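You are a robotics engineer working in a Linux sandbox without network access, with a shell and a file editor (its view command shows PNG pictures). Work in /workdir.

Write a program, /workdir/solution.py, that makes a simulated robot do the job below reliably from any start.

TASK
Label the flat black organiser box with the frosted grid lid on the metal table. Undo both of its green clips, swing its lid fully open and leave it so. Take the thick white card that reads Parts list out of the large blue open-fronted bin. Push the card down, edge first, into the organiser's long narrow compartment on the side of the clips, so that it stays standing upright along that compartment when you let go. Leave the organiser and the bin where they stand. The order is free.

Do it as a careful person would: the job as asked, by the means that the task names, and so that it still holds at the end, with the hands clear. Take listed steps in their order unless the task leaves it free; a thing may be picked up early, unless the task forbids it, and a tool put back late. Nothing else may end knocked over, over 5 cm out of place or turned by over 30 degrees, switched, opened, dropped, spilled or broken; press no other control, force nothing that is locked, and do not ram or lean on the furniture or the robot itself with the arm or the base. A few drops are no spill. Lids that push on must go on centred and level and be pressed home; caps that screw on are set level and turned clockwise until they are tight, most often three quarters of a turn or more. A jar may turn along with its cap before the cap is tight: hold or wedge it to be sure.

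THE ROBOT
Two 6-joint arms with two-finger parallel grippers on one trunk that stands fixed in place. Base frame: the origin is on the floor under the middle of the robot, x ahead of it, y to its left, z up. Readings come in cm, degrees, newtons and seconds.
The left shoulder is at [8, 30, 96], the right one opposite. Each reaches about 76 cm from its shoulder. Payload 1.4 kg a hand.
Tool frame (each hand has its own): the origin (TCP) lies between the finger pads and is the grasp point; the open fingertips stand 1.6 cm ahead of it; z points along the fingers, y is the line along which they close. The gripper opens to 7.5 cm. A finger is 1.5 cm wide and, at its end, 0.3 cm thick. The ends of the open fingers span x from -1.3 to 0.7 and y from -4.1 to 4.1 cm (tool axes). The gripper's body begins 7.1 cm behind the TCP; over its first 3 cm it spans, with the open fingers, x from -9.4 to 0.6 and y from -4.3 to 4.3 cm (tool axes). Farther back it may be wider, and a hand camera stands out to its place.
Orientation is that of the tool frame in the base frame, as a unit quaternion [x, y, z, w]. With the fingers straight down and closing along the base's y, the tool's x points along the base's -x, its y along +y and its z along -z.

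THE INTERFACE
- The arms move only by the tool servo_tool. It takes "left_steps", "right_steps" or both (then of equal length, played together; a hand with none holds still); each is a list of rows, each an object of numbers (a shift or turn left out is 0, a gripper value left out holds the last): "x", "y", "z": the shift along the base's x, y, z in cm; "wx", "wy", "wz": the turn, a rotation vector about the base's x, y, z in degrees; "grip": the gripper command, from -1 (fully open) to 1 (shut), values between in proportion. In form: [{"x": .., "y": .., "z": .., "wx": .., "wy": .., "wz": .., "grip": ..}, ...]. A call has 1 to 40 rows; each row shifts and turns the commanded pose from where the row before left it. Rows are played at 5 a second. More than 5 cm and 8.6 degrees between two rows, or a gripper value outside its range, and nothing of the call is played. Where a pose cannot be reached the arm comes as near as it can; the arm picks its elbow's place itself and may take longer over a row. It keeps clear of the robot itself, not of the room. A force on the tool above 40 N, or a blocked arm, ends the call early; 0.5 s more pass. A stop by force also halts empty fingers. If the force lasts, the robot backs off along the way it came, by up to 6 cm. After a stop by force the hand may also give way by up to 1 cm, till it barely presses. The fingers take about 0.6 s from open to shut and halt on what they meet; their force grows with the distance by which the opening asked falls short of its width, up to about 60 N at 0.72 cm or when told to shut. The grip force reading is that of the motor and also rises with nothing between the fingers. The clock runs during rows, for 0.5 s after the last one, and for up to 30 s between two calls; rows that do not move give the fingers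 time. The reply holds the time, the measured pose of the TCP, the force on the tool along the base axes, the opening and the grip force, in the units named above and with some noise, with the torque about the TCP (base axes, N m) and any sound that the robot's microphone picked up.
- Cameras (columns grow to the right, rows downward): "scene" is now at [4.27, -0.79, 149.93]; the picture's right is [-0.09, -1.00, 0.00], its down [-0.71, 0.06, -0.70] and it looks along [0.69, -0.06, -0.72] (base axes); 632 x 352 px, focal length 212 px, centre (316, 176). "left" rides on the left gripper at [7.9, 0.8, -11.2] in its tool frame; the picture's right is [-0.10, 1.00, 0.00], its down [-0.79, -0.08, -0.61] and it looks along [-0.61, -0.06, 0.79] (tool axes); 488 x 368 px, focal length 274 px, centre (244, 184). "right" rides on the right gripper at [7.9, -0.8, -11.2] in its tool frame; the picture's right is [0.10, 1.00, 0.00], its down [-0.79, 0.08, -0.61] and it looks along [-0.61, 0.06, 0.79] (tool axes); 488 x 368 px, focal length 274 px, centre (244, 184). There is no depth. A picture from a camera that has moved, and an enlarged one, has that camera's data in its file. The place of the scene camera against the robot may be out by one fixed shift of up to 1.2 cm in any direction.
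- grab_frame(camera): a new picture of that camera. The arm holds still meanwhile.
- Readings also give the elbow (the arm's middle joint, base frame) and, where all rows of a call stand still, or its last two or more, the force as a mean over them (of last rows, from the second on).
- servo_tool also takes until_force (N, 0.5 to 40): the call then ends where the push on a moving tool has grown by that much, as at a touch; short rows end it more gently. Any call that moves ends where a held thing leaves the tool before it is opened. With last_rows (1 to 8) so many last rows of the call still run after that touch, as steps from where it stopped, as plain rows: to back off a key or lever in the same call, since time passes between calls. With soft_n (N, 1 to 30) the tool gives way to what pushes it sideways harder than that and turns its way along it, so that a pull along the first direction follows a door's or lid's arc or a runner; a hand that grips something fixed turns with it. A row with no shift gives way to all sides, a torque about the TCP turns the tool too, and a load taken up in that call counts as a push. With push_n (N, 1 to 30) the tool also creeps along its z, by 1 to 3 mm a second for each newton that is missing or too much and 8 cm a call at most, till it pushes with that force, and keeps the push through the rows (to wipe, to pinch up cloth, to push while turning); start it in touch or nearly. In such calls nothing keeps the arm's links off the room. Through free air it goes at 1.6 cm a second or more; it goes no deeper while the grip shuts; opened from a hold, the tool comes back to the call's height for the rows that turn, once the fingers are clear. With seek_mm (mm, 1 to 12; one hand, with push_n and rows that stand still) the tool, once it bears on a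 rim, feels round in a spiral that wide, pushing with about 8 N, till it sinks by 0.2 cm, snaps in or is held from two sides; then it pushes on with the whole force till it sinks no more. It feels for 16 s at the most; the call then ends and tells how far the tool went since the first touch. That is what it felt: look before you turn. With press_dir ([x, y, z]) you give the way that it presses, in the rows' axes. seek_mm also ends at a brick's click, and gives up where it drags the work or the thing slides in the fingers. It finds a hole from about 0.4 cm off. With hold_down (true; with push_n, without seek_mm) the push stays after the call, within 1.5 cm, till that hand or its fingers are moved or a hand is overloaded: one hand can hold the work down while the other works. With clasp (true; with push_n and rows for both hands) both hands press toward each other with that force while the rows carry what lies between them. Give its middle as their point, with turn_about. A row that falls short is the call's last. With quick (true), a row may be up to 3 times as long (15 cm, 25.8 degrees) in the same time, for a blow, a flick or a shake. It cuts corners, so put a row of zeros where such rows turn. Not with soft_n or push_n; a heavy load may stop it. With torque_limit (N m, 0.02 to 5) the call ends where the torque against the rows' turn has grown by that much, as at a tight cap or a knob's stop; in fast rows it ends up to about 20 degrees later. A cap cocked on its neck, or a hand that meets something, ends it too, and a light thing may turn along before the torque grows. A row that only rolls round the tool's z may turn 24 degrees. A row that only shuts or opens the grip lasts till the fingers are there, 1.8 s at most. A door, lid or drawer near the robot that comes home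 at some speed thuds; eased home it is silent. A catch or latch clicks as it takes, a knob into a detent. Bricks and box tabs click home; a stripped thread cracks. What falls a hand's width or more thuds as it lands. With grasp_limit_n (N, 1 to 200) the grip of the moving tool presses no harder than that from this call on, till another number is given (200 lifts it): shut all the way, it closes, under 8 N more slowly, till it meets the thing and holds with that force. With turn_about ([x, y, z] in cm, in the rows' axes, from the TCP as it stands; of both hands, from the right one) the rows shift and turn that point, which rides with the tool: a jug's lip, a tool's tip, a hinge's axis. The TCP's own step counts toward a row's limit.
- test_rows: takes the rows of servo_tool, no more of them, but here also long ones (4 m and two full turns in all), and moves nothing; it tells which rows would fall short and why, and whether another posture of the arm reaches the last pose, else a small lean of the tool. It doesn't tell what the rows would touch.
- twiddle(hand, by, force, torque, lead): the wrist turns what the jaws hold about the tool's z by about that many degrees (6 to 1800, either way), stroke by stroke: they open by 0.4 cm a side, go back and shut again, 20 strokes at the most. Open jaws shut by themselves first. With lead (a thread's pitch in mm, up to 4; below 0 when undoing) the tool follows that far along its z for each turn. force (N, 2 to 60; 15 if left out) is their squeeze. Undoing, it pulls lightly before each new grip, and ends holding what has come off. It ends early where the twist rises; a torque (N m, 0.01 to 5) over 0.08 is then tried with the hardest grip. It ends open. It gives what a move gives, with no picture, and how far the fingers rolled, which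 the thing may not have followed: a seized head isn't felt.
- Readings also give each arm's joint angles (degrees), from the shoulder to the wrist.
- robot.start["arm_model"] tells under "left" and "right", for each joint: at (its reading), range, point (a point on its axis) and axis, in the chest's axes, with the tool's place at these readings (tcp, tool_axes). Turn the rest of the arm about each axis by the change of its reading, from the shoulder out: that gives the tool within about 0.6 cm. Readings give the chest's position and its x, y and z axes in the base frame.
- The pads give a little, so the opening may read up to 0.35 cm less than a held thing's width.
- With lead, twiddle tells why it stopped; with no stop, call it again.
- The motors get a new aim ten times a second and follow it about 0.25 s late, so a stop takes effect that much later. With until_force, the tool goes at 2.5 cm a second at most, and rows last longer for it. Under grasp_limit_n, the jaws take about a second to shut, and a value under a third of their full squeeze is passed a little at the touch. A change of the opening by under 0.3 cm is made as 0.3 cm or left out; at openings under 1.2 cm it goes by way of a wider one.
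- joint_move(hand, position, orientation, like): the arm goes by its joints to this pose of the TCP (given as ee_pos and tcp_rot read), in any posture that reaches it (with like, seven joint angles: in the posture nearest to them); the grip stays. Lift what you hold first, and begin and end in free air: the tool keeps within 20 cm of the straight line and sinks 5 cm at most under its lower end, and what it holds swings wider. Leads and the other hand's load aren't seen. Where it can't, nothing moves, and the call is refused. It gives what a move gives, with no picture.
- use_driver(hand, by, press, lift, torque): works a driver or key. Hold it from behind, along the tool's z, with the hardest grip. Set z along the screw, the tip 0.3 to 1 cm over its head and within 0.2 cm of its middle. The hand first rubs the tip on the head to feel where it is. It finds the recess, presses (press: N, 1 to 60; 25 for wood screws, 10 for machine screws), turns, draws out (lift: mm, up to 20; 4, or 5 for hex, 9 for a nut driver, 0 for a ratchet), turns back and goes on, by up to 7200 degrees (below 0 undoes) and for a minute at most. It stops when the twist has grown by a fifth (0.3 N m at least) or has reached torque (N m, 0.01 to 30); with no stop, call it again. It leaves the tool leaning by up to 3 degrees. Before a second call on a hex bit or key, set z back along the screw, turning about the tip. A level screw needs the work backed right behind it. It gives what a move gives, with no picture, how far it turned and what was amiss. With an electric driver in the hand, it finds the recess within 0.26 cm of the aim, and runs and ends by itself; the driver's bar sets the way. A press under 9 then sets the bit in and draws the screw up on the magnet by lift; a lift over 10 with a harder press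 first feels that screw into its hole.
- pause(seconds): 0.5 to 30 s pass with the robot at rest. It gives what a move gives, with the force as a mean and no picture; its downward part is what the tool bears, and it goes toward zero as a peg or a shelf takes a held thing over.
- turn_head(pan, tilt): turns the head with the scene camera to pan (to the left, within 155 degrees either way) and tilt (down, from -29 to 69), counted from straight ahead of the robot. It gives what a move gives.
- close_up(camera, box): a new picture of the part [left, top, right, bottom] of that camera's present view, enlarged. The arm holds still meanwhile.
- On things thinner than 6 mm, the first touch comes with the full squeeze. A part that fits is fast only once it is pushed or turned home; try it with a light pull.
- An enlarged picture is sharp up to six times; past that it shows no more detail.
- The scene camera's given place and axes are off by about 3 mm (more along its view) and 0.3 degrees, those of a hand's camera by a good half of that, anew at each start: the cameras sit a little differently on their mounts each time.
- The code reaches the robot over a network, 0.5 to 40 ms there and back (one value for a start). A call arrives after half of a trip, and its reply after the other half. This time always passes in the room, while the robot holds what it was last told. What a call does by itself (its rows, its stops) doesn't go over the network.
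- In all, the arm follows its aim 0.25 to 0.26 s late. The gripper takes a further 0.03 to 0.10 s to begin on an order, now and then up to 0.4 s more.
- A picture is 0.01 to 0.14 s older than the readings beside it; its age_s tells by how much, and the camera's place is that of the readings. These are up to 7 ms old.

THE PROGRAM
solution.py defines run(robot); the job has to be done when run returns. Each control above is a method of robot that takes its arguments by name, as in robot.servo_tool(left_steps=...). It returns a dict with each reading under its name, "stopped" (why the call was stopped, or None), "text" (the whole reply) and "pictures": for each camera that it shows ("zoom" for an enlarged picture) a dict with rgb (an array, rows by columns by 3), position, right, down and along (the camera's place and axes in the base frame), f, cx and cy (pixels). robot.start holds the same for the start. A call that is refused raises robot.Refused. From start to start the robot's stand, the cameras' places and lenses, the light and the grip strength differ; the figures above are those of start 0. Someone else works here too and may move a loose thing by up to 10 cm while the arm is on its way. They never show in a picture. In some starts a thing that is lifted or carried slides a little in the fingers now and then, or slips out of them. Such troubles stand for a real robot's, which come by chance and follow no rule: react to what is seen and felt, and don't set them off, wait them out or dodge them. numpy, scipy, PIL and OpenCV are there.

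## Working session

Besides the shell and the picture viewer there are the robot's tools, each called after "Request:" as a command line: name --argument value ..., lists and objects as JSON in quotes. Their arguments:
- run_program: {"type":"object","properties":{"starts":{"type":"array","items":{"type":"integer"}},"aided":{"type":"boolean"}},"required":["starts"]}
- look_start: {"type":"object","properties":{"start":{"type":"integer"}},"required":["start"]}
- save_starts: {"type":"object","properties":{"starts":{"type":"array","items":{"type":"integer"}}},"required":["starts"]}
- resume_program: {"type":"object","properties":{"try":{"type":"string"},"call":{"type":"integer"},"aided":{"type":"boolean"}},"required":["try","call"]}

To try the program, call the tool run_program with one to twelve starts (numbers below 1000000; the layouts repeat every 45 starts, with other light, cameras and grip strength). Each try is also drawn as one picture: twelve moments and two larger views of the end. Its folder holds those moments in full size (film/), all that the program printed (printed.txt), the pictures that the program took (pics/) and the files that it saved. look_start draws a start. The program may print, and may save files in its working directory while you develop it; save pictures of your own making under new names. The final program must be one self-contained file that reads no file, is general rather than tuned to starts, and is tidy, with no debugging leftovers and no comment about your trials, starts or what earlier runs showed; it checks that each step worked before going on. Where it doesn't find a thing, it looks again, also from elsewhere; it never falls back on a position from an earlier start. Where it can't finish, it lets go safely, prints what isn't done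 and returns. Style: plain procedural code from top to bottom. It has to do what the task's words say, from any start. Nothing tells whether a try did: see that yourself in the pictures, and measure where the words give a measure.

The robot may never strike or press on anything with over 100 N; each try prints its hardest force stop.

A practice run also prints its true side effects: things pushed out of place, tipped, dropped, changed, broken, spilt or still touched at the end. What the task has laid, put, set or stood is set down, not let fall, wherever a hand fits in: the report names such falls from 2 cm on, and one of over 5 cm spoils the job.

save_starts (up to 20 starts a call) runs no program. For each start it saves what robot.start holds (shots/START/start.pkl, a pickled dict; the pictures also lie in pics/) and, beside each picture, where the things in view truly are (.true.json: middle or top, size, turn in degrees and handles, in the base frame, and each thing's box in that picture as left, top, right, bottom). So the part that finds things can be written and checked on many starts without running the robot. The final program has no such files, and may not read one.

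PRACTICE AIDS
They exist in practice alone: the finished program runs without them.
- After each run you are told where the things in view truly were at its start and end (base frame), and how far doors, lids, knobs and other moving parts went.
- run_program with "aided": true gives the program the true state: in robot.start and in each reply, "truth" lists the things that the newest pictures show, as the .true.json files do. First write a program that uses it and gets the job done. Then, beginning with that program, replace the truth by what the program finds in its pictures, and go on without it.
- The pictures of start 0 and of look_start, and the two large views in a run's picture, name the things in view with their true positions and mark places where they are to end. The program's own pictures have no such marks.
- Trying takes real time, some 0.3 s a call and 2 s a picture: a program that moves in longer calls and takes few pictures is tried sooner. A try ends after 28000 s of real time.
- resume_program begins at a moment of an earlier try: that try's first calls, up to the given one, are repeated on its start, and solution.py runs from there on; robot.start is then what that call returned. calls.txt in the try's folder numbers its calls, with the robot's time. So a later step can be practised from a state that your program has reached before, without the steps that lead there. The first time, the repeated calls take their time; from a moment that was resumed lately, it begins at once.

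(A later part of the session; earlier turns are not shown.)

View /workdir/runs/073_start118/film.png

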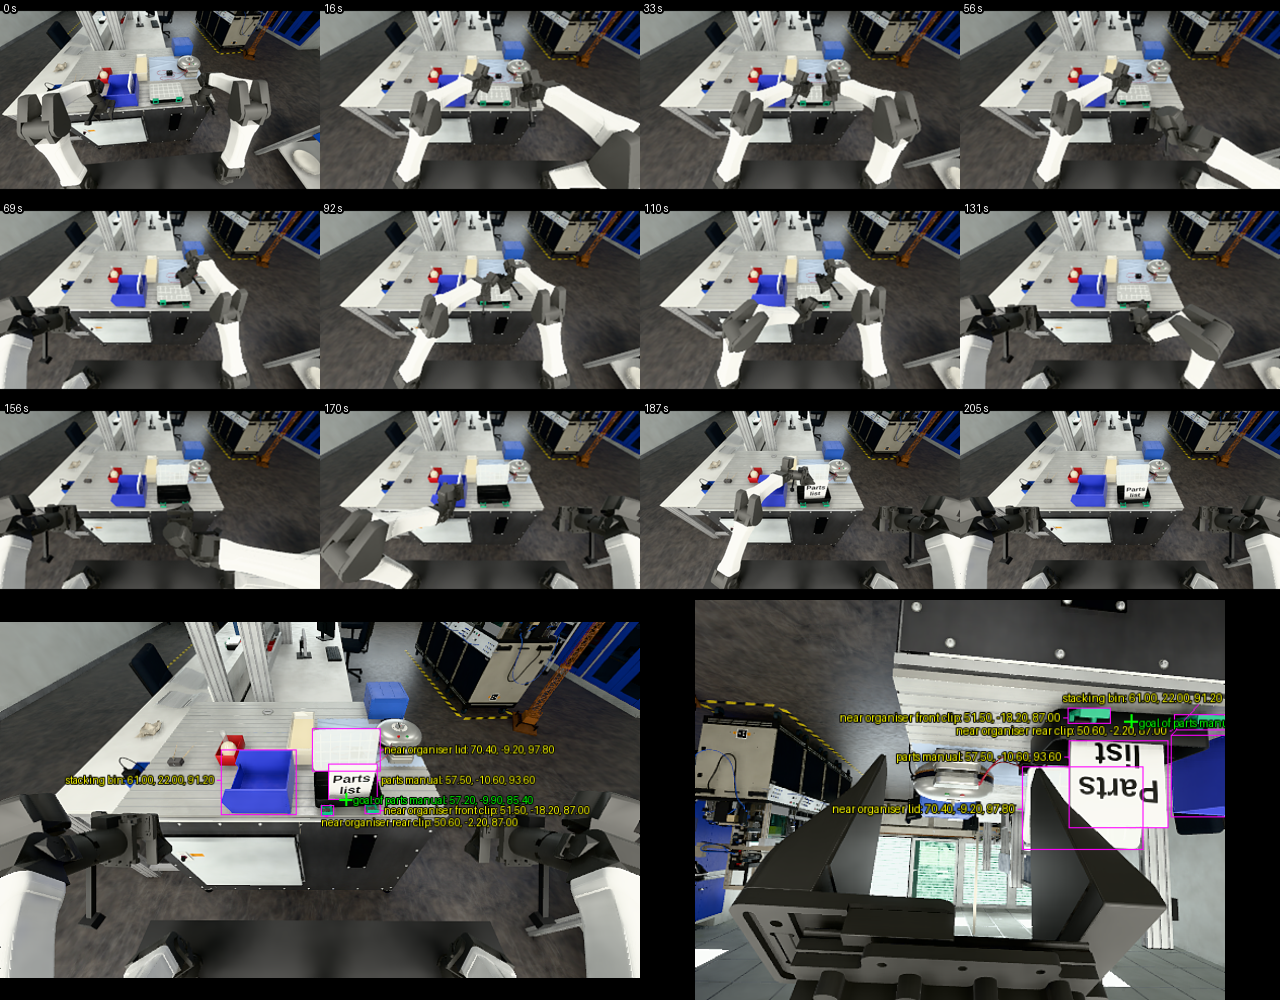

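Request:
run_program --starts '[20129,31130,42131,53132,64133,75134,86135,97136,108137,219138,330139,441140]'

```text
start 20129: the program ran to its end; ended at 186 s after 165 calls; force stops 0; side effects: none; picture: runs/074_start20129/film.png
truly, at the start (base frame, cm): near organiser front clip middle [40.7, -18.0, 89.3], turned to 0.0 degrees (shut 0.0, open 75.0); near organiser rear clip middle [40.7, -2.0, 89.3], turned to 0.0 degrees (shut 0.0, open 75.0); near organiser lid middle [48.6, -10.0, 90.4], turned to -0.0 degrees (shut 0.0, open 105.0); parts manual middle [51.0, 13.9, 93.6], turned -90.0 degrees; parts organiser middle [49.0, -10.0, 87.5], turned 0.0 degrees; stacking bin middle [51.0, 22.0, 91.2], turned -90.0 degrees; front pull cord middle [68.7, -17.5, 86.1]; lid pull block middle [73.5, -16.2, 86.8], turned -90.0 degrees; rear pull cord middle [75.5, -16.0, 86.2]; waffle iron lid middle [79.5, -34.6, 92.5], turned to -0.0 degrees (shut 0.0, open 100.0); waffle iron middle [79.9, -34.6, 87.7], turned -90.0 degrees; browning dial middle [80.5, -34.6, 95.4], turned to 0.0 degrees (shut 0.0, open 240.0); round flask middle [71.8, 39.5, 91.8], turned -90.0 degrees; cabinet latch middle [37.6, 59.7, 59.5], turned to -0.0 degrees (shut 0.0, open 90.0); control cabinet door middle [38.0, 37.1, 47.0], turned to 0.0 degrees (shut 0.0, open 115.0); paper towel middle [82.8, -34.0, 85.0], its own corners [[65.8, -23.0, 85.0], [65.8, -45.0, 85.0], [99.8, -45.0, 85.0], [99.8, -23.0, 85.0]], 100% lying open
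truly, at the end (base frame, cm): near organiser front clip middle [39.8, -18.0, 87.0], turned to 75.0 degrees (shut 0.0, open 75.0); near organiser rear clip middle [39.5, -2.0, 87.2], turned to 71.0 degrees (shut 0.0, open 75.0); near organiser lid middle [59.0, -9.6, 97.8], turned to 105.0 degrees (shut 0.0, open 105.0); parts manual middle [45.4, -10.3, 93.6], turned -179.0 degrees; near organiser compartment top [45.8, -9.9, 85.4], turned 1.0 degrees; stacking bin middle [51.0, 22.0, 91.2], turned -90.0 degrees; parts organiser middle [49.5, -9.8, 87.5], turned 1.0 degrees
truly, parts that move: near organiser front clip turns from 0 (shut) to 75 (open) degrees: 0 at the start, 0 to 75 on the way, 75 at the end; near organiser rear clip turns from 0 (shut) to 75 (open) degrees: 0 at the start, 0 to 75 on the way, 71 at the end; near organiser lid turns from 0 (shut) to 105 (open) degrees: -0 at the start, -0 to 105 on the way, 105 at the end; waffle iron lid turns from 0 (shut) to 100 (open) degrees: -0 at the start, -0 to -0 on the way, -0 at the end; browning dial turns from 0 (shut) to 240 (open) degrees: 0 at the start, 0 to 0 on the way, 0 at the end; cabinet latch turns from 0 (shut) to 90 (open) degrees: -0 at the start, -0 to -0 on the way, -0 at the end; control cabinet door turns from 0 (shut) to 115 (open) degrees: 0 at the start, 0 to 0 on the way, 0 at the end
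The clips are undone, the lid is open and the card stands in the organiser.

start 31130: the program ran to its end; ended at 191 s after 167 calls; force stops 0; side effects: none; picture: runs/074_start31130/film.png
truly, at the start (base frame, cm): near organiser front clip middle [45.7, -23.0, 89.3], turned to 0.0 degrees (shut 0.0, open 75.0); near organiser rear clip middle [45.7, -7.0, 89.3], turned to 0.0 degrees (shut 0.0, open 75.0); near organiser lid middle [53.6, -15.0, 90.4], turned to -0.0 degrees (shut 0.0, open 105.0); parts manual middle [56.0, 8.9, 93.6], turned -90.0 degrees; near organiser compartment top [50.3, -15.0, 85.4], turned 0.0 degrees; parts organiser middle [54.0, -15.0, 87.5], turned 0.0 degrees; stacking bin middle [56.0, 17.0, 91.2], turned -90.0 degrees; front pull cord middle [73.7, -22.5, 86.1]; lid pull block middle [78.5, -21.2, 86.8], turned -90.0 degrees; cabinet latch middle [42.6, 54.7, 59.5], turned to -0.0 degrees (shut 0.0, open 90.0); rear pull cord middle [80.5, -21.0, 86.2]; control cabinet door middle [43.0, 32.1, 47.0], turned to 0.0 degrees (shut 0.0, open 115.0)
truly, at the end (base frame, cm): near organiser front clip middle [44.4, -23.0, 87.0], turned to 75.0 degrees (shut 0.0, open 75.0); near organiser rear clip middle [44.3, -7.0, 87.0], turned to 75.0 degrees (shut 0.0, open 75.0); near organiser lid middle [63.7, -14.9, 97.8], turned to 105.0 degrees (shut 0.0, open 105.0); parts manual middle [50.8, -15.3, 93.6], turned -179.0 degrees; near organiser compartment top [50.5, -15.0, 85.4], turned 0.0 degrees; stacking bin middle [56.0, 17.0, 91.2], turned -90.0 degrees; parts organiser middle [54.2, -14.9, 87.5], turned 0.0 degrees
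truly, parts that move: near organiser front clip turns from 0 (shut) to 75 (open) degrees: 0 at the start, 0 to 75 on the way, 75 at the end; near organiser rear clip turns from 0 (shut) to 75 (open) degrees: 0 at the start, 0 to 75 on the way, 75 at the end; near organiser lid turns from 0 (shut) to 105 (open) degrees: -0 at the start, -0 to 105 on the way, 105 at the end; cabinet latch turns from 0 (shut) to 90 (open) degrees: -0 at the start, -0 to -0 on the way, -0 at the end; control cabinet door turns from 0 (shut) to 115 (open) degrees: 0 at the start, 0 to 0 on the way, 0 at the end; waffle iron lid turns from 0 (shut) to 100 (open) degrees: -0 at the start, -0 to -0 on the way, -0 at the end; browning dial turns from 0 (shut) to 240 (open) degrees: 0 at the start, 0 to 0 on the way, 0 at the end
The clips are undone, the lid is open and the card stands in the organiser.

start 42131: the program ran to its end; ended at 192 s after 167 calls; force stops 0; side effects: none; picture: runs/074_start42131/film.png
truly, at the start (base frame, cm): near organiser front clip middle [45.7, -23.0, 89.3], turned to 0.0 degrees (shut 0.0, open 75.0); near organiser rear clip middle [45.7, -7.0, 89.3], turned to 0.0 degrees (shut 0.0, open 75.0); near organiser lid middle [53.6, -15.0, 90.4], turned to -0.0 degrees (shut 0.0, open 105.0); parts manual middle [56.0, 8.9, 93.6], turned -90.0 degrees; parts organiser middle [54.0, -15.0, 87.5], turned 0.0 degrees; stacking bin middle [56.0, 17.0, 91.2], turned -90.0 degrees; front pull cord middle [73.7, -22.5, 86.1]; lid pull block middle [78.5, -21.2, 86.8], turned -90.0 degrees; cabinet latch middle [42.6, 54.7, 59.5], turned to -0.0 degrees (shut 0.0, open 90.0); rear pull cord middle [80.5, -21.0, 86.2]; control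 cabinet door middle [43.0, 32.1, 47.0], turned to 0.0 degrees (shut 0.0, open 115.0)
truly, at the end (base frame, cm): near organiser front clip middle [45.6, -23.5, 87.0], turned to 75.0 degrees (shut 0.0, open 75.0); near organiser rear clip middle [44.7, -7.5, 87.0], turned to 75.0 degrees (shut 0.0, open 75.0); near organiser lid middle [64.5, -14.5, 97.8], turned to 105.0 degrees (shut 0.0, open 105.0); parts manual middle [51.8, -15.5, 93.6], turned -177.0 degrees; near organiser compartment top [51.3, -15.2, 85.4], turned 3.0 degrees; stacking bin middle [56.0, 17.0, 91.2], turned -90.0 degrees; parts organiser middle [55.0, -15.0, 87.5], turned 3.0 degrees
truly, parts that move: near organiser front clip turns from 0 (shut) to 75 (open) degrees: 0 at the start, 0 to 75 on the way, 75 at the end; near organiser rear clip turns from 0 (shut) to 75 (open) degrees: 0 at the start, 0 to 75 on the way, 75 at the end; near organiser lid turns from 0 (shut) to 105 (open) degrees: -0 at the start, -0 to 105 on the way, 105 at the end; cabinet latch turns from 0 (shut) to 90 (open) degrees: -0 at the start, -0 to -0 on the way, -0 at the end; control cabinet door turns from 0 (shut) to 115 (open) degrees: 0 at the start, 0 to 0 on the way, 0 at the end; waffle iron lid turns from 0 (shut) to 100 (open) degrees: -0 at the start, -0 to -0 on the way, -0 at the end; browning dial turns from 0 (shut) to 240 (open) degrees: 0 at the start, 0 to 0 on the way, 0 at the end
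The clips are undone, the lid is open and the card stands in the organiser.

start 53132: the program ran to its end; ended at 190 s after 166 calls; force stops 0; side effects: none; picture: runs/074_start53132/film.png
truly, at the start (base frame, cm): near organiser front clip middle [45.7, -18.0, 89.3], turned to 0.0 degrees (shut 0.0, open 75.0); near organiser rear clip middle [45.7, -2.0, 89.3], turned to 0.0 degrees (shut 0.0, open 75.0); near organiser lid middle [53.6, -10.0, 90.4], turned to -0.0 degrees (shut 0.0, open 105.0); parts manual middle [56.0, 13.9, 93.6], turned -90.0 degrees; near organiser compartment top [50.3, -10.0, 85.4], turned 0.0 degrees; parts organiser middle [54.0, -10.0, 87.5], turned 0.0 degrees; stacking bin middle [56.0, 22.0, 91.2], turned -90.0 degrees; front pull cord middle [73.7, -17.5, 86.1]; lid pull block middle [78.5, -16.2, 86.8], turned -90.0 degrees; rear pull cord middle [80.5, -16.0, 86.2]; cabinet latch middle [42.6, 59.7, 59.5], turned to -0.0 degrees (shut 0.0, open 90.0); control cabinet door middle [43.0, 37.1, 47.0], turned to 0.0 degrees (shut 0.0, open 115.0)
truly, at the end (base frame, cm): near organiser front clip middle [44.5, -18.1, 87.0], turned to 75.0 degrees (shut 0.0, open 75.0); near organiser rear clip middle [44.4, -2.1, 87.0], turned to 75.0 degrees (shut 0.0, open 75.0); near organiser lid middle [63.8, -9.9, 97.8], turned to 105.0 degrees (shut 0.0, open 105.0); parts manual middle [51.0, -10.5, 93.6], turned -179.0 degrees; near organiser compartment top [50.6, -10.0, 85.4], turned 1.0 degrees; stacking bin middle [56.0, 22.0, 91.2], turned -90.0 degrees; parts organiser middle [54.3, -10.0, 87.5], turned 1.0 degrees
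truly, parts that move: near organiser front clip turns from 0 (shut) to 75 (open) degrees: 0 at the start, 0 to 75 on the way, 75 at the end; near organiser rear clip turns from 0 (shut) to 75 (open) degrees: 0 at the start, 0 to 75 on the way, 75 at the end; near organiser lid turns from 0 (shut) to 105 (open) degrees: -0 at the start, -0 to 105 on the way, 105 at the end; cabinet latch turns from 0 (shut) to 90 (open) degrees: -0 at the start, -0 to -0 on the way, -0 at the end; control cabinet door turns from 0 (shut) to 115 (open) degrees: 0 at the start, 0 to 0 on the way, 0 at the end; waffle iron lid turns from 0 (shut) to 100 (open) degrees: -0 at the start, -0 to -0 on the way, -0 at the end; browning dial turns from 0 (shut) to 240 (open) degrees: 0 at the start, 0 to 0 on the way, 0 at the end
The clips are undone, the lid is open and the card stands in the organiser.

start 64133: the program ran to its end; ended at 221 s after 189 calls; force stops 0; side effects: none; picture: runs/074_start64133/film.png
truly, at the start (base frame, cm): near organiser front clip middle [50.7, -18.0, 89.3], turned to 0.0 degrees (shut 0.0, open 75.0); near organiser rear clip middle [50.7, -2.0, 89.3], turned to 0.0 degrees (shut 0.0, open 75.0); near organiser lid middle [58.6, -10.0, 90.4], turned to -0.0 degrees (shut 0.0, open 105.0); parts manual middle [61.0, 13.9, 93.6], turned -90.0 degrees; stacking bin middle [61.0, 22.0, 91.2], turned -90.0 degrees; parts organiser middle [59.0, -10.0, 87.5], turned 0.0 degrees; front pull cord middle [78.7, -17.5, 86.1]; cabinet latch middle [47.6, 59.7, 59.5], turned to -0.0 degrees (shut 0.0, open 90.0); control cabinet door middle [48.0, 37.1, 47.0], turned to 0.0 degrees (shut 0.0, open 115.0); round flask middle [81.8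, 39.5, 91.8], turned -90.0 degrees
truly, at the end (base frame, cm): near organiser front clip middle [49.3, -18.0, 87.0], turned to 75.0 degrees (shut 0.0, open 75.0); near organiser rear clip middle [49.3, -2.0, 87.0], turned to 75.0 degrees (shut 0.0, open 75.0); near organiser lid middle [68.7, -10.0, 97.8], turned to 105.0 degrees (shut 0.0, open 105.0); parts manual middle [55.8, -10.2, 93.6], turned 179.0 degrees; near organiser compartment top [55.4, -10.0, 85.4], turned 0.0 degrees; stacking bin middle [61.0, 22.0, 91.2], turned -90.0 degrees
truly, parts that move: near organiser front clip turns from 0 (shut) to 75 (open) degrees: 0 at the start, 0 to 75 on the way, 75 at the end; near organiser rear clip turns from 0 (shut) to 75 (open) degrees: 0 at the start, 0 to 75 on the way, 75 at the end; near organiser lid turns from 0 (shut) to 105 (open) degrees: -0 at the start, -0 to 105 on the way, 105 at the end; cabinet latch turns from 0 (shut) to 90 (open) degrees: -0 at the start, -0 to -0 on the way, -0 at the end; control cabinet door turns from 0 (shut) to 115 (open) degrees: 0 at the start, 0 to 0 on the way, 0 at the end; waffle iron lid turns from 0 (shut) to 100 (open) degrees: -0 at the start, -0 to -0 on the way, -0 at the end; browning dial turns from 0 (shut) to 240 (open) degrees: 0 at the start, 0 to 0 on the way, 0 at the end
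Looking again: the left hand was stopped: stopped in row 3 (left hand): the held thing left the tool; the commanded pose is now the measured one
The clips are undone, the lid is open and the card stands in the organiser.

start 75134: the program ran to its end; ended at 186 s after 165 calls; force stops 0; side effects: none; picture: runs/074_start75134/film.png
truly, at the start (base frame, cm): near organiser front clip middle [40.7, -18.0, 89.3], turned to 0.0 degrees (shut 0.0, open 75.0); near organiser rear clip middle [40.7, -2.0, 89.3], turned to 0.0 degrees (shut 0.0, open 75.0); near organiser lid middle [48.6, -10.0, 90.4], turned to -0.0 degrees (shut 0.0, open 105.0); parts manual middle [51.0, 13.9, 93.6], turned -90.0 degrees; parts organiser middle [49.0, -10.0, 87.5], turned 0.0 degrees; stacking bin middle [51.0, 22.0, 91.2], turned -90.0 degrees; front pull cord middle [68.7, -17.5, 86.1]; lid pull block middle [73.5, -16.2, 86.8], turned -90.0 degrees; rear pull cord middle [75.5, -16.0, 86.2]; waffle iron lid middle [79.5, -34.6, 92.5], turned to -0.0 degrees (shut 0.0, open 100.0); waffle iron middle [79.9, -34.6, 87.7], turned -90.0 degrees; browning dial middle [80.5, -34.6, 95.4], turned to 0.0 degrees (shut 0.0, open 240.0); cabinet latch middle [37.6, 59.7, 59.5], turned to -0.0 degrees (shut 0.0, open 90.0); round flask middle [71.8, 39.5, 91.8], turned -90.0 degrees; control cabinet door middle [38.0, 37.1, 47.0], turned to 0.0 degrees (shut 0.0, open 115.0); paper towel middle [82.8, -34.0, 85.0], its own corners [[65.8, -23.0, 85.0], [65.8, -45.0, 85.0], [99.8, -45.0, 85.0], [99.8, -23.0, 85.0]], 100% lying open
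truly, at the end (base frame, cm): near organiser front clip middle [39.5, -18.0, 87.0], turned to 75.0 degrees (shut 0.0, open 75.0); near organiser rear clip middle [39.3, -2.0, 87.0], turned to 75.0 degrees (shut 0.0, open 75.0); near organiser lid middle [58.8, -9.8, 97.8], turned to 105.0 degrees (shut 0.0, open 105.0); parts manual middle [45.8, -10.4, 93.6], turned -179.0 degrees; near organiser compartment top [45.5, -10.0, 85.4], turned 1.0 degrees; stacking bin middle [51.0, 22.0, 91.2], turned -90.0 degrees; parts organiser middle [49.2, -9.9, 87.5], turned 1.0 degrees
truly, parts that move: near organiser front clip turns from 0 (shut) to 75 (open) degrees: 0 at the start, 0 to 75 on the way, 75 at the end; near organiser rear clip turns from 0 (shut) to 75 (open) degrees: 0 at the start, 0 to 75 on the way, 75 at the end; near organiser lid turns from 0 (shut) to 105 (open) degrees: -0 at the start, -0 to 105 on the way, 105 at the end; waffle iron lid turns from 0 (shut) to 100 (open) degrees: -0 at the start, -0 to -0 on the way, -0 at the end; browning dial turns from 0 (shut) to 240 (open) degrees: 0 at the start, 0 to 0 on the way, 0 at the end; cabinet latch turns from 0 (shut) to 90 (open) degrees: -0 at the start, -0 to -0 on the way, -0 at the end; control cabinet door turns from 0 (shut) to 115 (open) degrees: 0 at the start, 0 to 0 on the way, 0 at the end
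The clips are undone, the lid is open and the card stands in the organiser.

start 86135: the program ran to its end; ended at 195 s after 170 calls; force stops 0; side effects: none; picture: runs/074_start86135/film.png
truly, at the start (base frame, cm): near organiser front clip middle [40.7, -13.0, 89.3], turned to 0.0 degrees (shut 0.0, open 75.0); near organiser rear clip middle [40.7, 3.0, 89.3], turned to 0.0 degrees (shut 0.0, open 75.0); near organiser lid middle [48.6, -5.0, 90.4], turned to -0.0 degrees (shut 0.0, open 105.0); parts manual middle [51.0, 18.9, 93.6], turned -90.0 degrees; stacking bin middle [51.0, 27.0, 91.2], turned -90.0 degrees; parts organiser middle [49.0, -5.0, 87.5], turned 0.0 degrees; front pull cord middle [68.7, -12.5, 86.1]; lid pull block middle [73.5, -11.2, 86.8], turned -90.0 degrees; waffle iron lid middle [79.5, -29.6, 92.5], turned to -0.0 degrees (shut 0.0, open 100.0); waffle iron middle [79.9, -29.6, 87.7], turned -90.0 degrees; rear pull cord middle [75.5, -11.0, 86.2]; browning dial middle [80.5, -29.6, 95.4], turned to 0.0 degrees (shut 0.0, open 240.0); paper towel middle [82.8, -29.0, 85.0], its own corners [[65.8, -18.0, 85.0], [65.8, -40.0, 85.0], [99.8, -40.0, 85.0], [99.8, -18.0, 85.0]], 100% lying open; round flask middle [71.8, 44.5, 91.8], turned -90.0 degrees; control cabinet door middle [38.0, 42.1, 47.0], turned to 0.0 degrees (shut 0.0, open 115.0)
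truly, at the end (base frame, cm): near organiser front clip middle [39.4, -13.0, 87.0], turned to 75.0 degrees (shut 0.0, open 75.0); near organiser rear clip middle [39.4, 3.0, 87.0], turned to 75.0 degrees (shut 0.0, open 75.0); near organiser lid middle [58.7, -5.0, 97.8], turned to 105.0 degrees (shut 0.0, open 105.0); parts manual middle [46.3, -5.3, 93.6], turned -179.0 degrees; near organiser compartment top [45.5, -5.0, 85.4], turned 0.0 degrees; stacking bin middle [51.0, 27.0, 91.2], turned -90.0 degrees; parts organiser middle [49.2, -5.0, 87.5], turned 0.0 degrees
truly, parts that move: near organiser front clip turns from 0 (shut) to 75 (open) degrees: 0 at the start, 0 to 75 on the way, 75 at the end; near organiser rear clip turns from 0 (shut) to 75 (open) degrees: 0 at the start, 0 to 75 on the way, 75 at the end; near organiser lid turns from 0 (shut) to 105 (open) degrees: -0 at the start, -0 to 105 on the way, 105 at the end; waffle iron lid turns from 0 (shut) to 100 (open) degrees: -0 at the start, -0 to -0 on the way, -0 at the end; browning dial turns from 0 (shut) to 240 (open) degrees: 0 at the start, 0 to 0 on the way, 0 at the end; control cabinet door turns from 0 (shut) to 115 (open) degrees: 0 at the start, 0 to 0 on the way, 0 at the end
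The clips are undone, the lid is open and the card stands in the organiser.

start 97136: the program ran to its end; ended at 190 s after 162 calls; force stops 0; side effects: none; picture: runs/074_start97136/film.png
truly, at the start (base frame, cm): near organiser front clip middle [45.7, -23.0, 89.3], turned to 0.0 degrees (shut 0.0, open 75.0); near organiser rear clip middle [45.7, -7.0, 89.3], turned to 0.0 degrees (shut 0.0, open 75.0); near organiser lid middle [53.6, -15.0, 90.4], turned to -0.0 degrees (shut 0.0, open 105.0); parts manual middle [56.0, 8.9, 93.6], turned -90.0 degrees; parts organiser middle [54.0, -15.0, 87.5], turned 0.0 degrees; stacking bin middle [56.0, 17.0, 91.2], turned -90.0 degrees; front pull cord middle [73.7, -22.5, 86.1]; lid pull block middle [78.5, -21.2, 86.8], turned -90.0 degrees; cabinet latch middle [42.6, 54.7, 59.5], turned to -0.0 degrees (shut 0.0, open 90.0); rear pull cord middle [80.5, -21.0, 86.2]; control cabinet door middle [43.0, 32.1, 47.0], turned to 0.0 degrees (shut 0.0, open 115.0)
truly, at the end (base frame, cm): near organiser front clip middle [44.7, -23.3, 87.0], turned to 75.0 degrees (shut 0.0, open 75.0); near organiser rear clip middle [44.4, -7.3, 87.0], turned to 75.0 degrees (shut 0.0, open 75.0); near organiser lid middle [63.9, -14.9, 97.8], turned to 105.0 degrees (shut 0.0, open 105.0); parts manual middle [51.0, -15.7, 93.6], turned -179.0 degrees; near organiser compartment top [50.7, -15.2, 85.4], turned 1.0 degrees; stacking bin middle [56.0, 17.0, 91.2], turned -90.0 degrees; parts organiser middle [54.4, -15.1, 87.5], turned 1.0 degrees
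truly, parts that move: near organiser front clip turns from 0 (shut) to 75 (open) degrees: 0 at the start, 0 to 75 on the way, 75 at the end; near organiser rear clip turns from 0 (shut) to 75 (open) degrees: 0 at the start, 0 to 75 on the way, 75 at the end; near organiser lid turns from 0 (shut) to 105 (open) degrees: -0 at the start, -0 to 105 on the way, 105 at the end; cabinet latch turns from 0 (shut) to 90 (open) degrees: -0 at the start, -0 to -0 on the way, -0 at the end; control cabinet door turns from 0 (shut) to 115 (open) degrees: 0 at the start, 0 to 0 on the way, 0 at the end; waffle iron lid turns from 0 (shut) to 100 (open) degrees: -0 at the start, -0 to -0 on the way, -0 at the end; browning dial turns from 0 (shut) to 240 (open) degrees: 0 at the start, 0 to 0 on the way, 0 at the end
The clips are undone, the lid is open and the card stands in the organiser.

start 108137: the program ran to its end; ended at 195 s after 175 calls; force stops 0; side effects: none; picture: runs/074_start108137/film.png
truly, at the start (base frame, cm): near organiser front clip middle [45.7, -18.0, 89.3], turned to 0.0 degrees (shut 0.0, open 75.0); near organiser rear clip middle [45.7, -2.0, 89.3], turned to 0.0 degrees (shut 0.0, open 75.0); near organiser lid middle [53.6, -10.0, 90.4], turned to -0.0 degrees (shut 0.0, open 105.0); parts manual middle [56.0, 13.9, 93.6], turned -90.0 degrees; near organiser compartment top [50.3, -10.0, 85.4], turned 0.0 degrees; parts organiser middle [54.0, -10.0, 87.5], turned 0.0 degrees; stacking bin middle [56.0, 22.0, 91.2], turned -90.0 degrees; front pull cord middle [73.7, -17.5, 86.1]; lid pull block middle [78.5, -16.2, 86.8], turned -90.0 degrees; rear pull cord middle [80.5, -16.0, 86.2]; cabinet latch middle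 [42.6, 59.7, 59.5], turned to -0.0 degrees (shut 0.0, open 90.0); control cabinet door middle [43.0, 37.1, 47.0], turned to 0.0 degrees (shut 0.0, open 115.0)
truly, at the end (base frame, cm): near organiser front clip middle [44.5, -18.0, 87.0], turned to 75.0 degrees (shut 0.0, open 75.0); near organiser rear clip middle [44.7, -2.1, 87.0], turned to 75.0 degrees (shut 0.0, open 75.0); near organiser lid middle [64.0, -10.3, 97.8], turned to 105.0 degrees (shut 0.0, open 105.0); parts manual middle [50.6, -10.8, 93.6], turned 179.0 degrees; near organiser compartment top [50.7, -10.1, 85.4], turned -1.0 degrees; stacking bin middle [56.0, 22.0, 91.2], turned -90.0 degrees; parts organiser middle [54.4, -10.2, 87.5], turned -1.0 degrees
truly, parts that move: near organiser front clip turns from 0 (shut) to 75 (open) degrees: 0 at the start, 0 to 75 on the way, 75 at the end; near organiser rear clip turns from 0 (shut) to 75 (open) degrees: 0 at the start, 0 to 75 on the way, 75 at the end; near organiser lid turns from 0 (shut) to 105 (open) degrees: -0 at the start, -0 to 105 on the way, 105 at the end; cabinet latch turns from 0 (shut) to 90 (open) degrees: -0 at the start, -0 to -0 on the way, -0 at the end; control cabinet door turns from 0 (shut) to 115 (open) degrees: 0 at the start, 0 to 0 on the way, 0 at the end; waffle iron lid turns from 0 (shut) to 100 (open) degrees: -0 at the start, -0 to -0 on the way, -0 at the end; browning dial turns from 0 (shut) to 240 (open) degrees: 0 at the start, 0 to 0 on the way, 0 at the end
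The clips are undone, the lid is open and the card stands in the organiser.

start 219138: the program ran to its end; ended at 197 s after 169 calls; force stops 0; side effects: none; picture: runs/074_start219138/film.png
truly, at the start (base frame, cm): near organiser front clip middle [50.7, -18.0, 89.3], turned to 0.0 degrees (shut 0.0, open 75.0); near organiser rear clip middle [50.7, -2.0, 89.3], turned to 0.0 degrees (shut 0.0, open 75.0); near organiser lid middle [58.6, -10.0, 90.4], turned to -0.0 degrees (shut 0.0, open 105.0); parts manual middle [61.0, 13.9, 93.6], turned -90.0 degrees; stacking bin middle [61.0, 22.0, 91.2], turned -90.0 degrees; parts organiser middle [59.0, -10.0, 87.5], turned 0.0 degrees; front pull cord middle [78.7, -17.5, 86.1]; cabinet latch middle [47.6, 59.7, 59.5], turned to -0.0 degrees (shut 0.0, open 90.0); control cabinet door middle [48.0, 37.1, 47.0], turned to 0.0 degrees (shut 0.0, open 115.0); round flask middle [81.8, 39.5, 91.8], turned -90.0 degrees
truly, at the end (base frame, cm): near organiser front clip middle [50.3, -18.4, 87.0], turned to 75.0 degrees (shut 0.0, open 75.0); near organiser rear clip middle [49.8, -2.4, 87.0], turned to 75.0 degrees (shut 0.0, open 75.0); near organiser lid middle [69.4, -9.9, 97.8], turned to 105.0 degrees (shut 0.0, open 105.0); parts manual middle [56.8, -10.8, 93.6], turned -178.0 degrees; near organiser compartment top [56.2, -10.3, 85.4], turned 2.0 degrees; stacking bin middle [61.0, 22.0, 91.2], turned -90.0 degrees
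truly, parts that move: near organiser front clip turns from 0 (shut) to 75 (open) degrees: 0 at the start, 0 to 75 on the way, 75 at the end; near organiser rear clip turns from 0 (shut) to 75 (open) degrees: 0 at the start, 0 to 75 on the way, 75 at the end; near organiser lid turns from 0 (shut) to 105 (open) degrees: -0 at the start, -0 to 105 on the way, 105 at the end; cabinet latch turns from 0 (shut) to 90 (open) degrees: -0 at the start, -0 to -0 on the way, -0 at the end; control cabinet door turns from 0 (shut) to 115 (open) degrees: 0 at the start, 0 to 0 on the way, 0 at the end; waffle iron lid turns from 0 (shut) to 100 (open) degrees: -0 at the start, -0 to -0 on the way, -0 at the end; browning dial turns from 0 (shut) to 240 (open) degrees: 0 at the start, 0 to 0 on the way, 0 at the end
The clips are undone, the lid is open and the card stands in the organiser.

start 330139: the program ran to its end; ended at 190 s after 172 calls; force stops 0; side effects: none; picture: runs/074_start330139/film.png
truly, at the start (base frame, cm): near organiser front clip middle [40.7, -18.0, 89.3], turned to 0.0 degrees (shut 0.0, open 75.0); near organiser rear clip middle [40.7, -2.0, 89.3], turned to 0.0 degrees (shut 0.0, open 75.0); near organiser lid middle [48.6, -10.0, 90.4], turned to -0.0 degrees (shut 0.0, open 105.0); parts manual middle [51.0, 13.9, 93.6], turned -90.0 degrees; parts organiser middle [49.0, -10.0, 87.5], turned 0.0 degrees; stacking bin middle [51.0, 22.0, 91.2], turned -90.0 degrees; front pull cord middle [68.7, -17.5, 86.1]; lid pull block middle [73.5, -16.2, 86.8], turned -90.0 degrees; rear pull cord middle [75.5, -16.0, 86.2]; waffle iron lid middle [79.5, -34.6, 92.5], turned to -0.0 degrees (shut 0.0, open 100.0);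 waffle iron middle [79.9, -34.6, 87.7], turned -90.0 degrees; browning dial middle [80.5, -34.6, 95.4], turned to 0.0 degrees (shut 0.0, open 240.0); cabinet latch middle [37.6, 59.7, 59.5], turned to -0.0 degrees (shut 0.0, open 90.0); round flask middle [71.8, 39.5, 91.8], turned -90.0 degrees; control cabinet door middle [38.0, 37.1, 47.0], turned to 0.0 degrees (shut 0.0, open 115.0); paper towel middle [82.8, -34.0, 85.0], its own corners [[65.8, -23.0, 85.0], [65.8, -45.0, 85.0], [99.8, -45.0, 85.0], [99.8, -23.0, 85.0]], 100% lying open
truly, at the end (base frame, cm): near organiser front clip middle [40.0, -18.1, 87.0], turned to 75.0 degrees (shut 0.0, open 75.0); near organiser rear clip middle [39.6, -2.1, 87.0], turned to 75.0 degrees (shut 0.0, open 75.0); near organiser lid middle [59.2, -9.5, 97.8], turned to 105.0 degrees (shut 0.0, open 105.0); parts manual middle [46.3, -10.4, 93.6], turned -179.0 degrees; near organiser compartment top [45.9, -9.9, 85.4], turned 2.0 degrees; stacking bin middle [51.0, 22.0, 91.2], turned -90.0 degrees; parts organiser middle [49.6, -9.8, 87.5], turned 2.0 degrees
truly, parts that move: near organiser front clip turns from 0 (shut) to 75 (open) degrees: 0 at the start, 0 to 75 on the way, 75 at the end; near organiser rear clip turns from 0 (shut) to 75 (open) degrees: 0 at the start, 0 to 75 on the way, 75 at the end; near organiser lid turns from 0 (shut) to 105 (open) degrees: -0 at the start, -0 to 105 on the way, 105 at the end; waffle iron lid turns from 0 (shut) to 100 (open) degrees: -0 at the start, -0 to -0 on the way, -0 at the end; browning dial turns from 0 (shut) to 240 (open) degrees: 0 at the start, 0 to 0 on the way, 0 at the end; cabinet latch turns from 0 (shut) to 90 (open) degrees: -0 at the start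, -0 to -0 on the way, -0 at the end; control cabinet door turns from 0 (shut) to 115 (open) degrees: 0 at the start, 0 to 0 on the way, 0 at the end
The clips are undone, the lid is open and the card stands in the organiser.

start 441140: the program ran to its end; ended at 203 s after 181 calls; force stops 0; side effects: none; picture: runs/074_start441140/film.png
truly, at the start (base frame, cm): near organiser front clip middle [40.7, -13.0, 89.3], turned to 0.0 degrees (shut 0.0, open 75.0); near organiser rear clip middle [40.7, 3.0, 89.3], turned to 0.0 degrees (shut 0.0, open 75.0); near organiser lid middle [48.6, -5.0, 90.4], turned to -0.0 degrees (shut 0.0, open 105.0); parts manual middle [51.0, 18.9, 93.6], turned -90.0 degrees; stacking bin middle [51.0, 27.0, 91.2], turned -90.0 degrees; parts organiser middle [49.0, -5.0, 87.5], turned 0.0 degrees; front pull cord middle [68.7, -12.5, 86.1]; lid pull block middle [73.5, -11.2, 86.8], turned -90.0 degrees; waffle iron lid middle [79.5, -29.6, 92.5], turned to -0.0 degrees (shut 0.0, open 100.0); waffle iron middle [79.9, -29.6, 87.7], turned -90.0 degrees; rear pull cord middle [75.5, -11.0, 86.2]; browning dial middle [80.5, -29.6, 95.4], turned to 0.0 degrees (shut 0.0, open 240.0); paper towel middle [82.8, -29.0, 85.0], its own corners [[65.8, -18.0, 85.0], [65.8, -40.0, 85.0], [99.8, -40.0, 85.0], [99.8, -18.0, 85.0]], 100% lying open; round flask middle [71.8, 44.5, 91.8], turned -90.0 degrees; control cabinet door middle [38.0, 42.1, 47.0], turned to 0.0 degrees (shut 0.0, open 115.0)
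truly, at the end (base frame, cm): near organiser front clip middle [39.8, -13.1, 87.0], turned to 75.0 degrees (shut 0.0, open 75.0); near organiser rear clip middle [39.6, 2.9, 87.0], turned to 75.0 degrees (shut 0.0, open 75.0); near organiser lid middle [59.0, -4.8, 97.8], turned to 105.0 degrees (shut 0.0, open 105.0); parts manual middle [46.4, -5.6, 93.6], turned -179.0 degrees; near organiser compartment top [45.8, -5.0, 85.4], turned 1.0 degrees; stacking bin middle [51.0, 27.0, 91.2], turned -90.0 degrees; parts organiser middle [49.5, -4.9, 87.5], turned 1.0 degrees
truly, parts that move: near organiser front clip turns from 0 (shut) to 75 (open) degrees: 0 at the start, 0 to 75 on the way, 75 at the end; near organiser rear clip turns from 0 (shut) to 75 (open) degrees: 0 at the start, 0 to 75 on the way, 75 at the end; near organiser lid turns from 0 (shut) to 105 (open) degrees: -0 at the start, -0 to 105 on the way, 105 at the end; waffle iron lid turns from 0 (shut) to 100 (open) degrees: -0 at the start, -0 to -0 on the way, -0 at the end; browning dial turns from 0 (shut) to 240 (open) degrees: 0 at the start, 0 to 0 on the way, 0 at the end; control cabinet door turns from 0 (shut) to 115 (open) degrees: 0 at the start, 0 to 0 on the way, 0 at the end
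The clips are undone, the lid is open and the card stands in the organiser.
```

```bash
cd /workdir && awk '{c=($4=="servo_tool")?".":($4=="grab_frame")?"G":($4=="close_up")?"Z("int($2)")":substr($4,1,1); printf "%s",c} END{print ""}' runs/074_start64133/calls.txt; ls runs/074_start64133/pics | grep zoom | grep png; cmp solution.py runs/074_start64133/solution.py && cmp solution.py runs/073_start117/solution.py && echo same; grep -nE 'open\(|pickle|truth|import' solution.py
python - <<'E'
import glob
from PIL import Image
f=sorted(glob.glob('/workdir/runs/074_start64133/pics/*zoom*.png'))
ims=[Image.open(x).resize((420,234)) for x in f[-9:]]
m=Image.new('RGB',(1260,702))
for i,im in enumerate(ims): m.paste(im,(420*(i%3),234*(i//3)))
m.save('/workdir/tmp/m64133.png')
E
```

```text
..tGZ(5)........G........G......................GZ(57)........G.........G..........................GZ(114)GZ(115)....G..G..................GZ(150)GZ(151)GZ(152)....G..G............GZ(178)GZ(178)....G..G.........GZ(200)..GZ(204).GZ(207)...pGZ(212)...GZ(220)
006_zoom.png
057_zoom.png
113_zoom.png
115_zoom.png
148_zoom.png
150_zoom.png
152_zoom.png
176_zoom.png
178_zoom.png
199_zoom.png
203_zoom.png
206_zoom.png
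212_zoom.png
217_zoom.png
same
6:import itertools
8:import cv2
9:import numpy as np
10:from scipy.ndimage import gaussian_filter1d, map_coordinates
11:from scipy.optimize import least_squares
12:from scipy.spatial.transform import Rotation
595:def lid_open(box):
```

View /workdir/tmp/m64133.png

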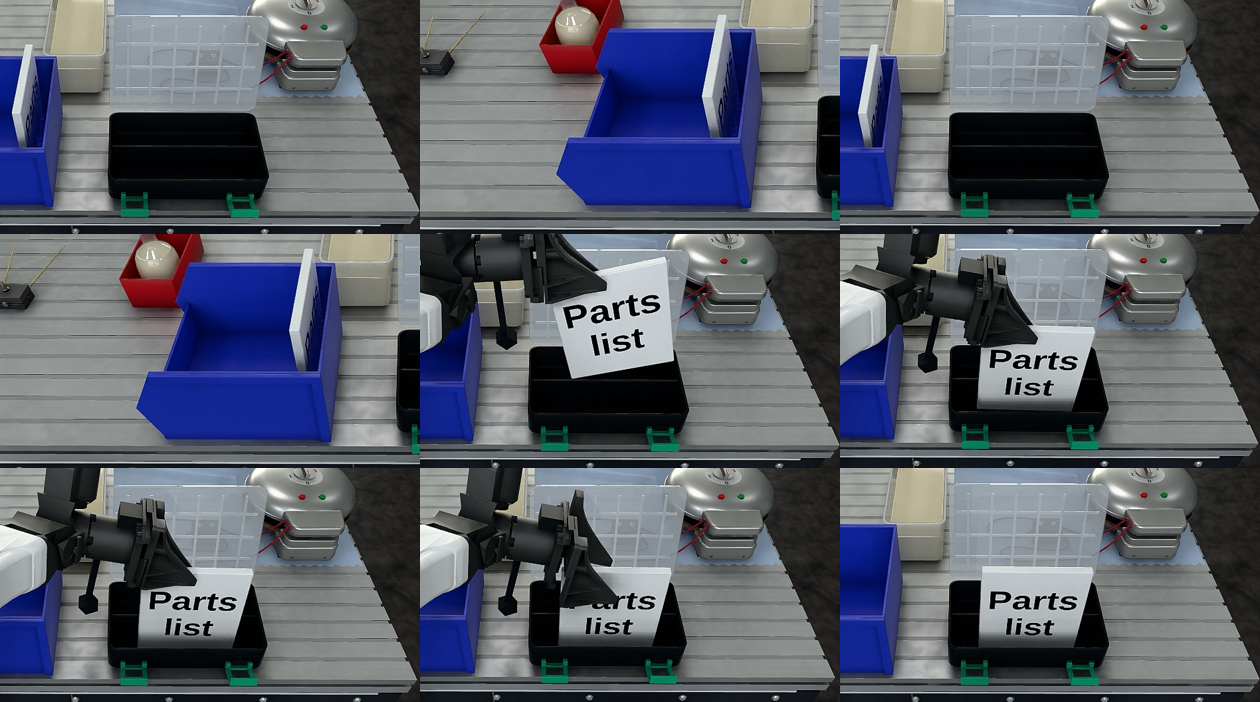

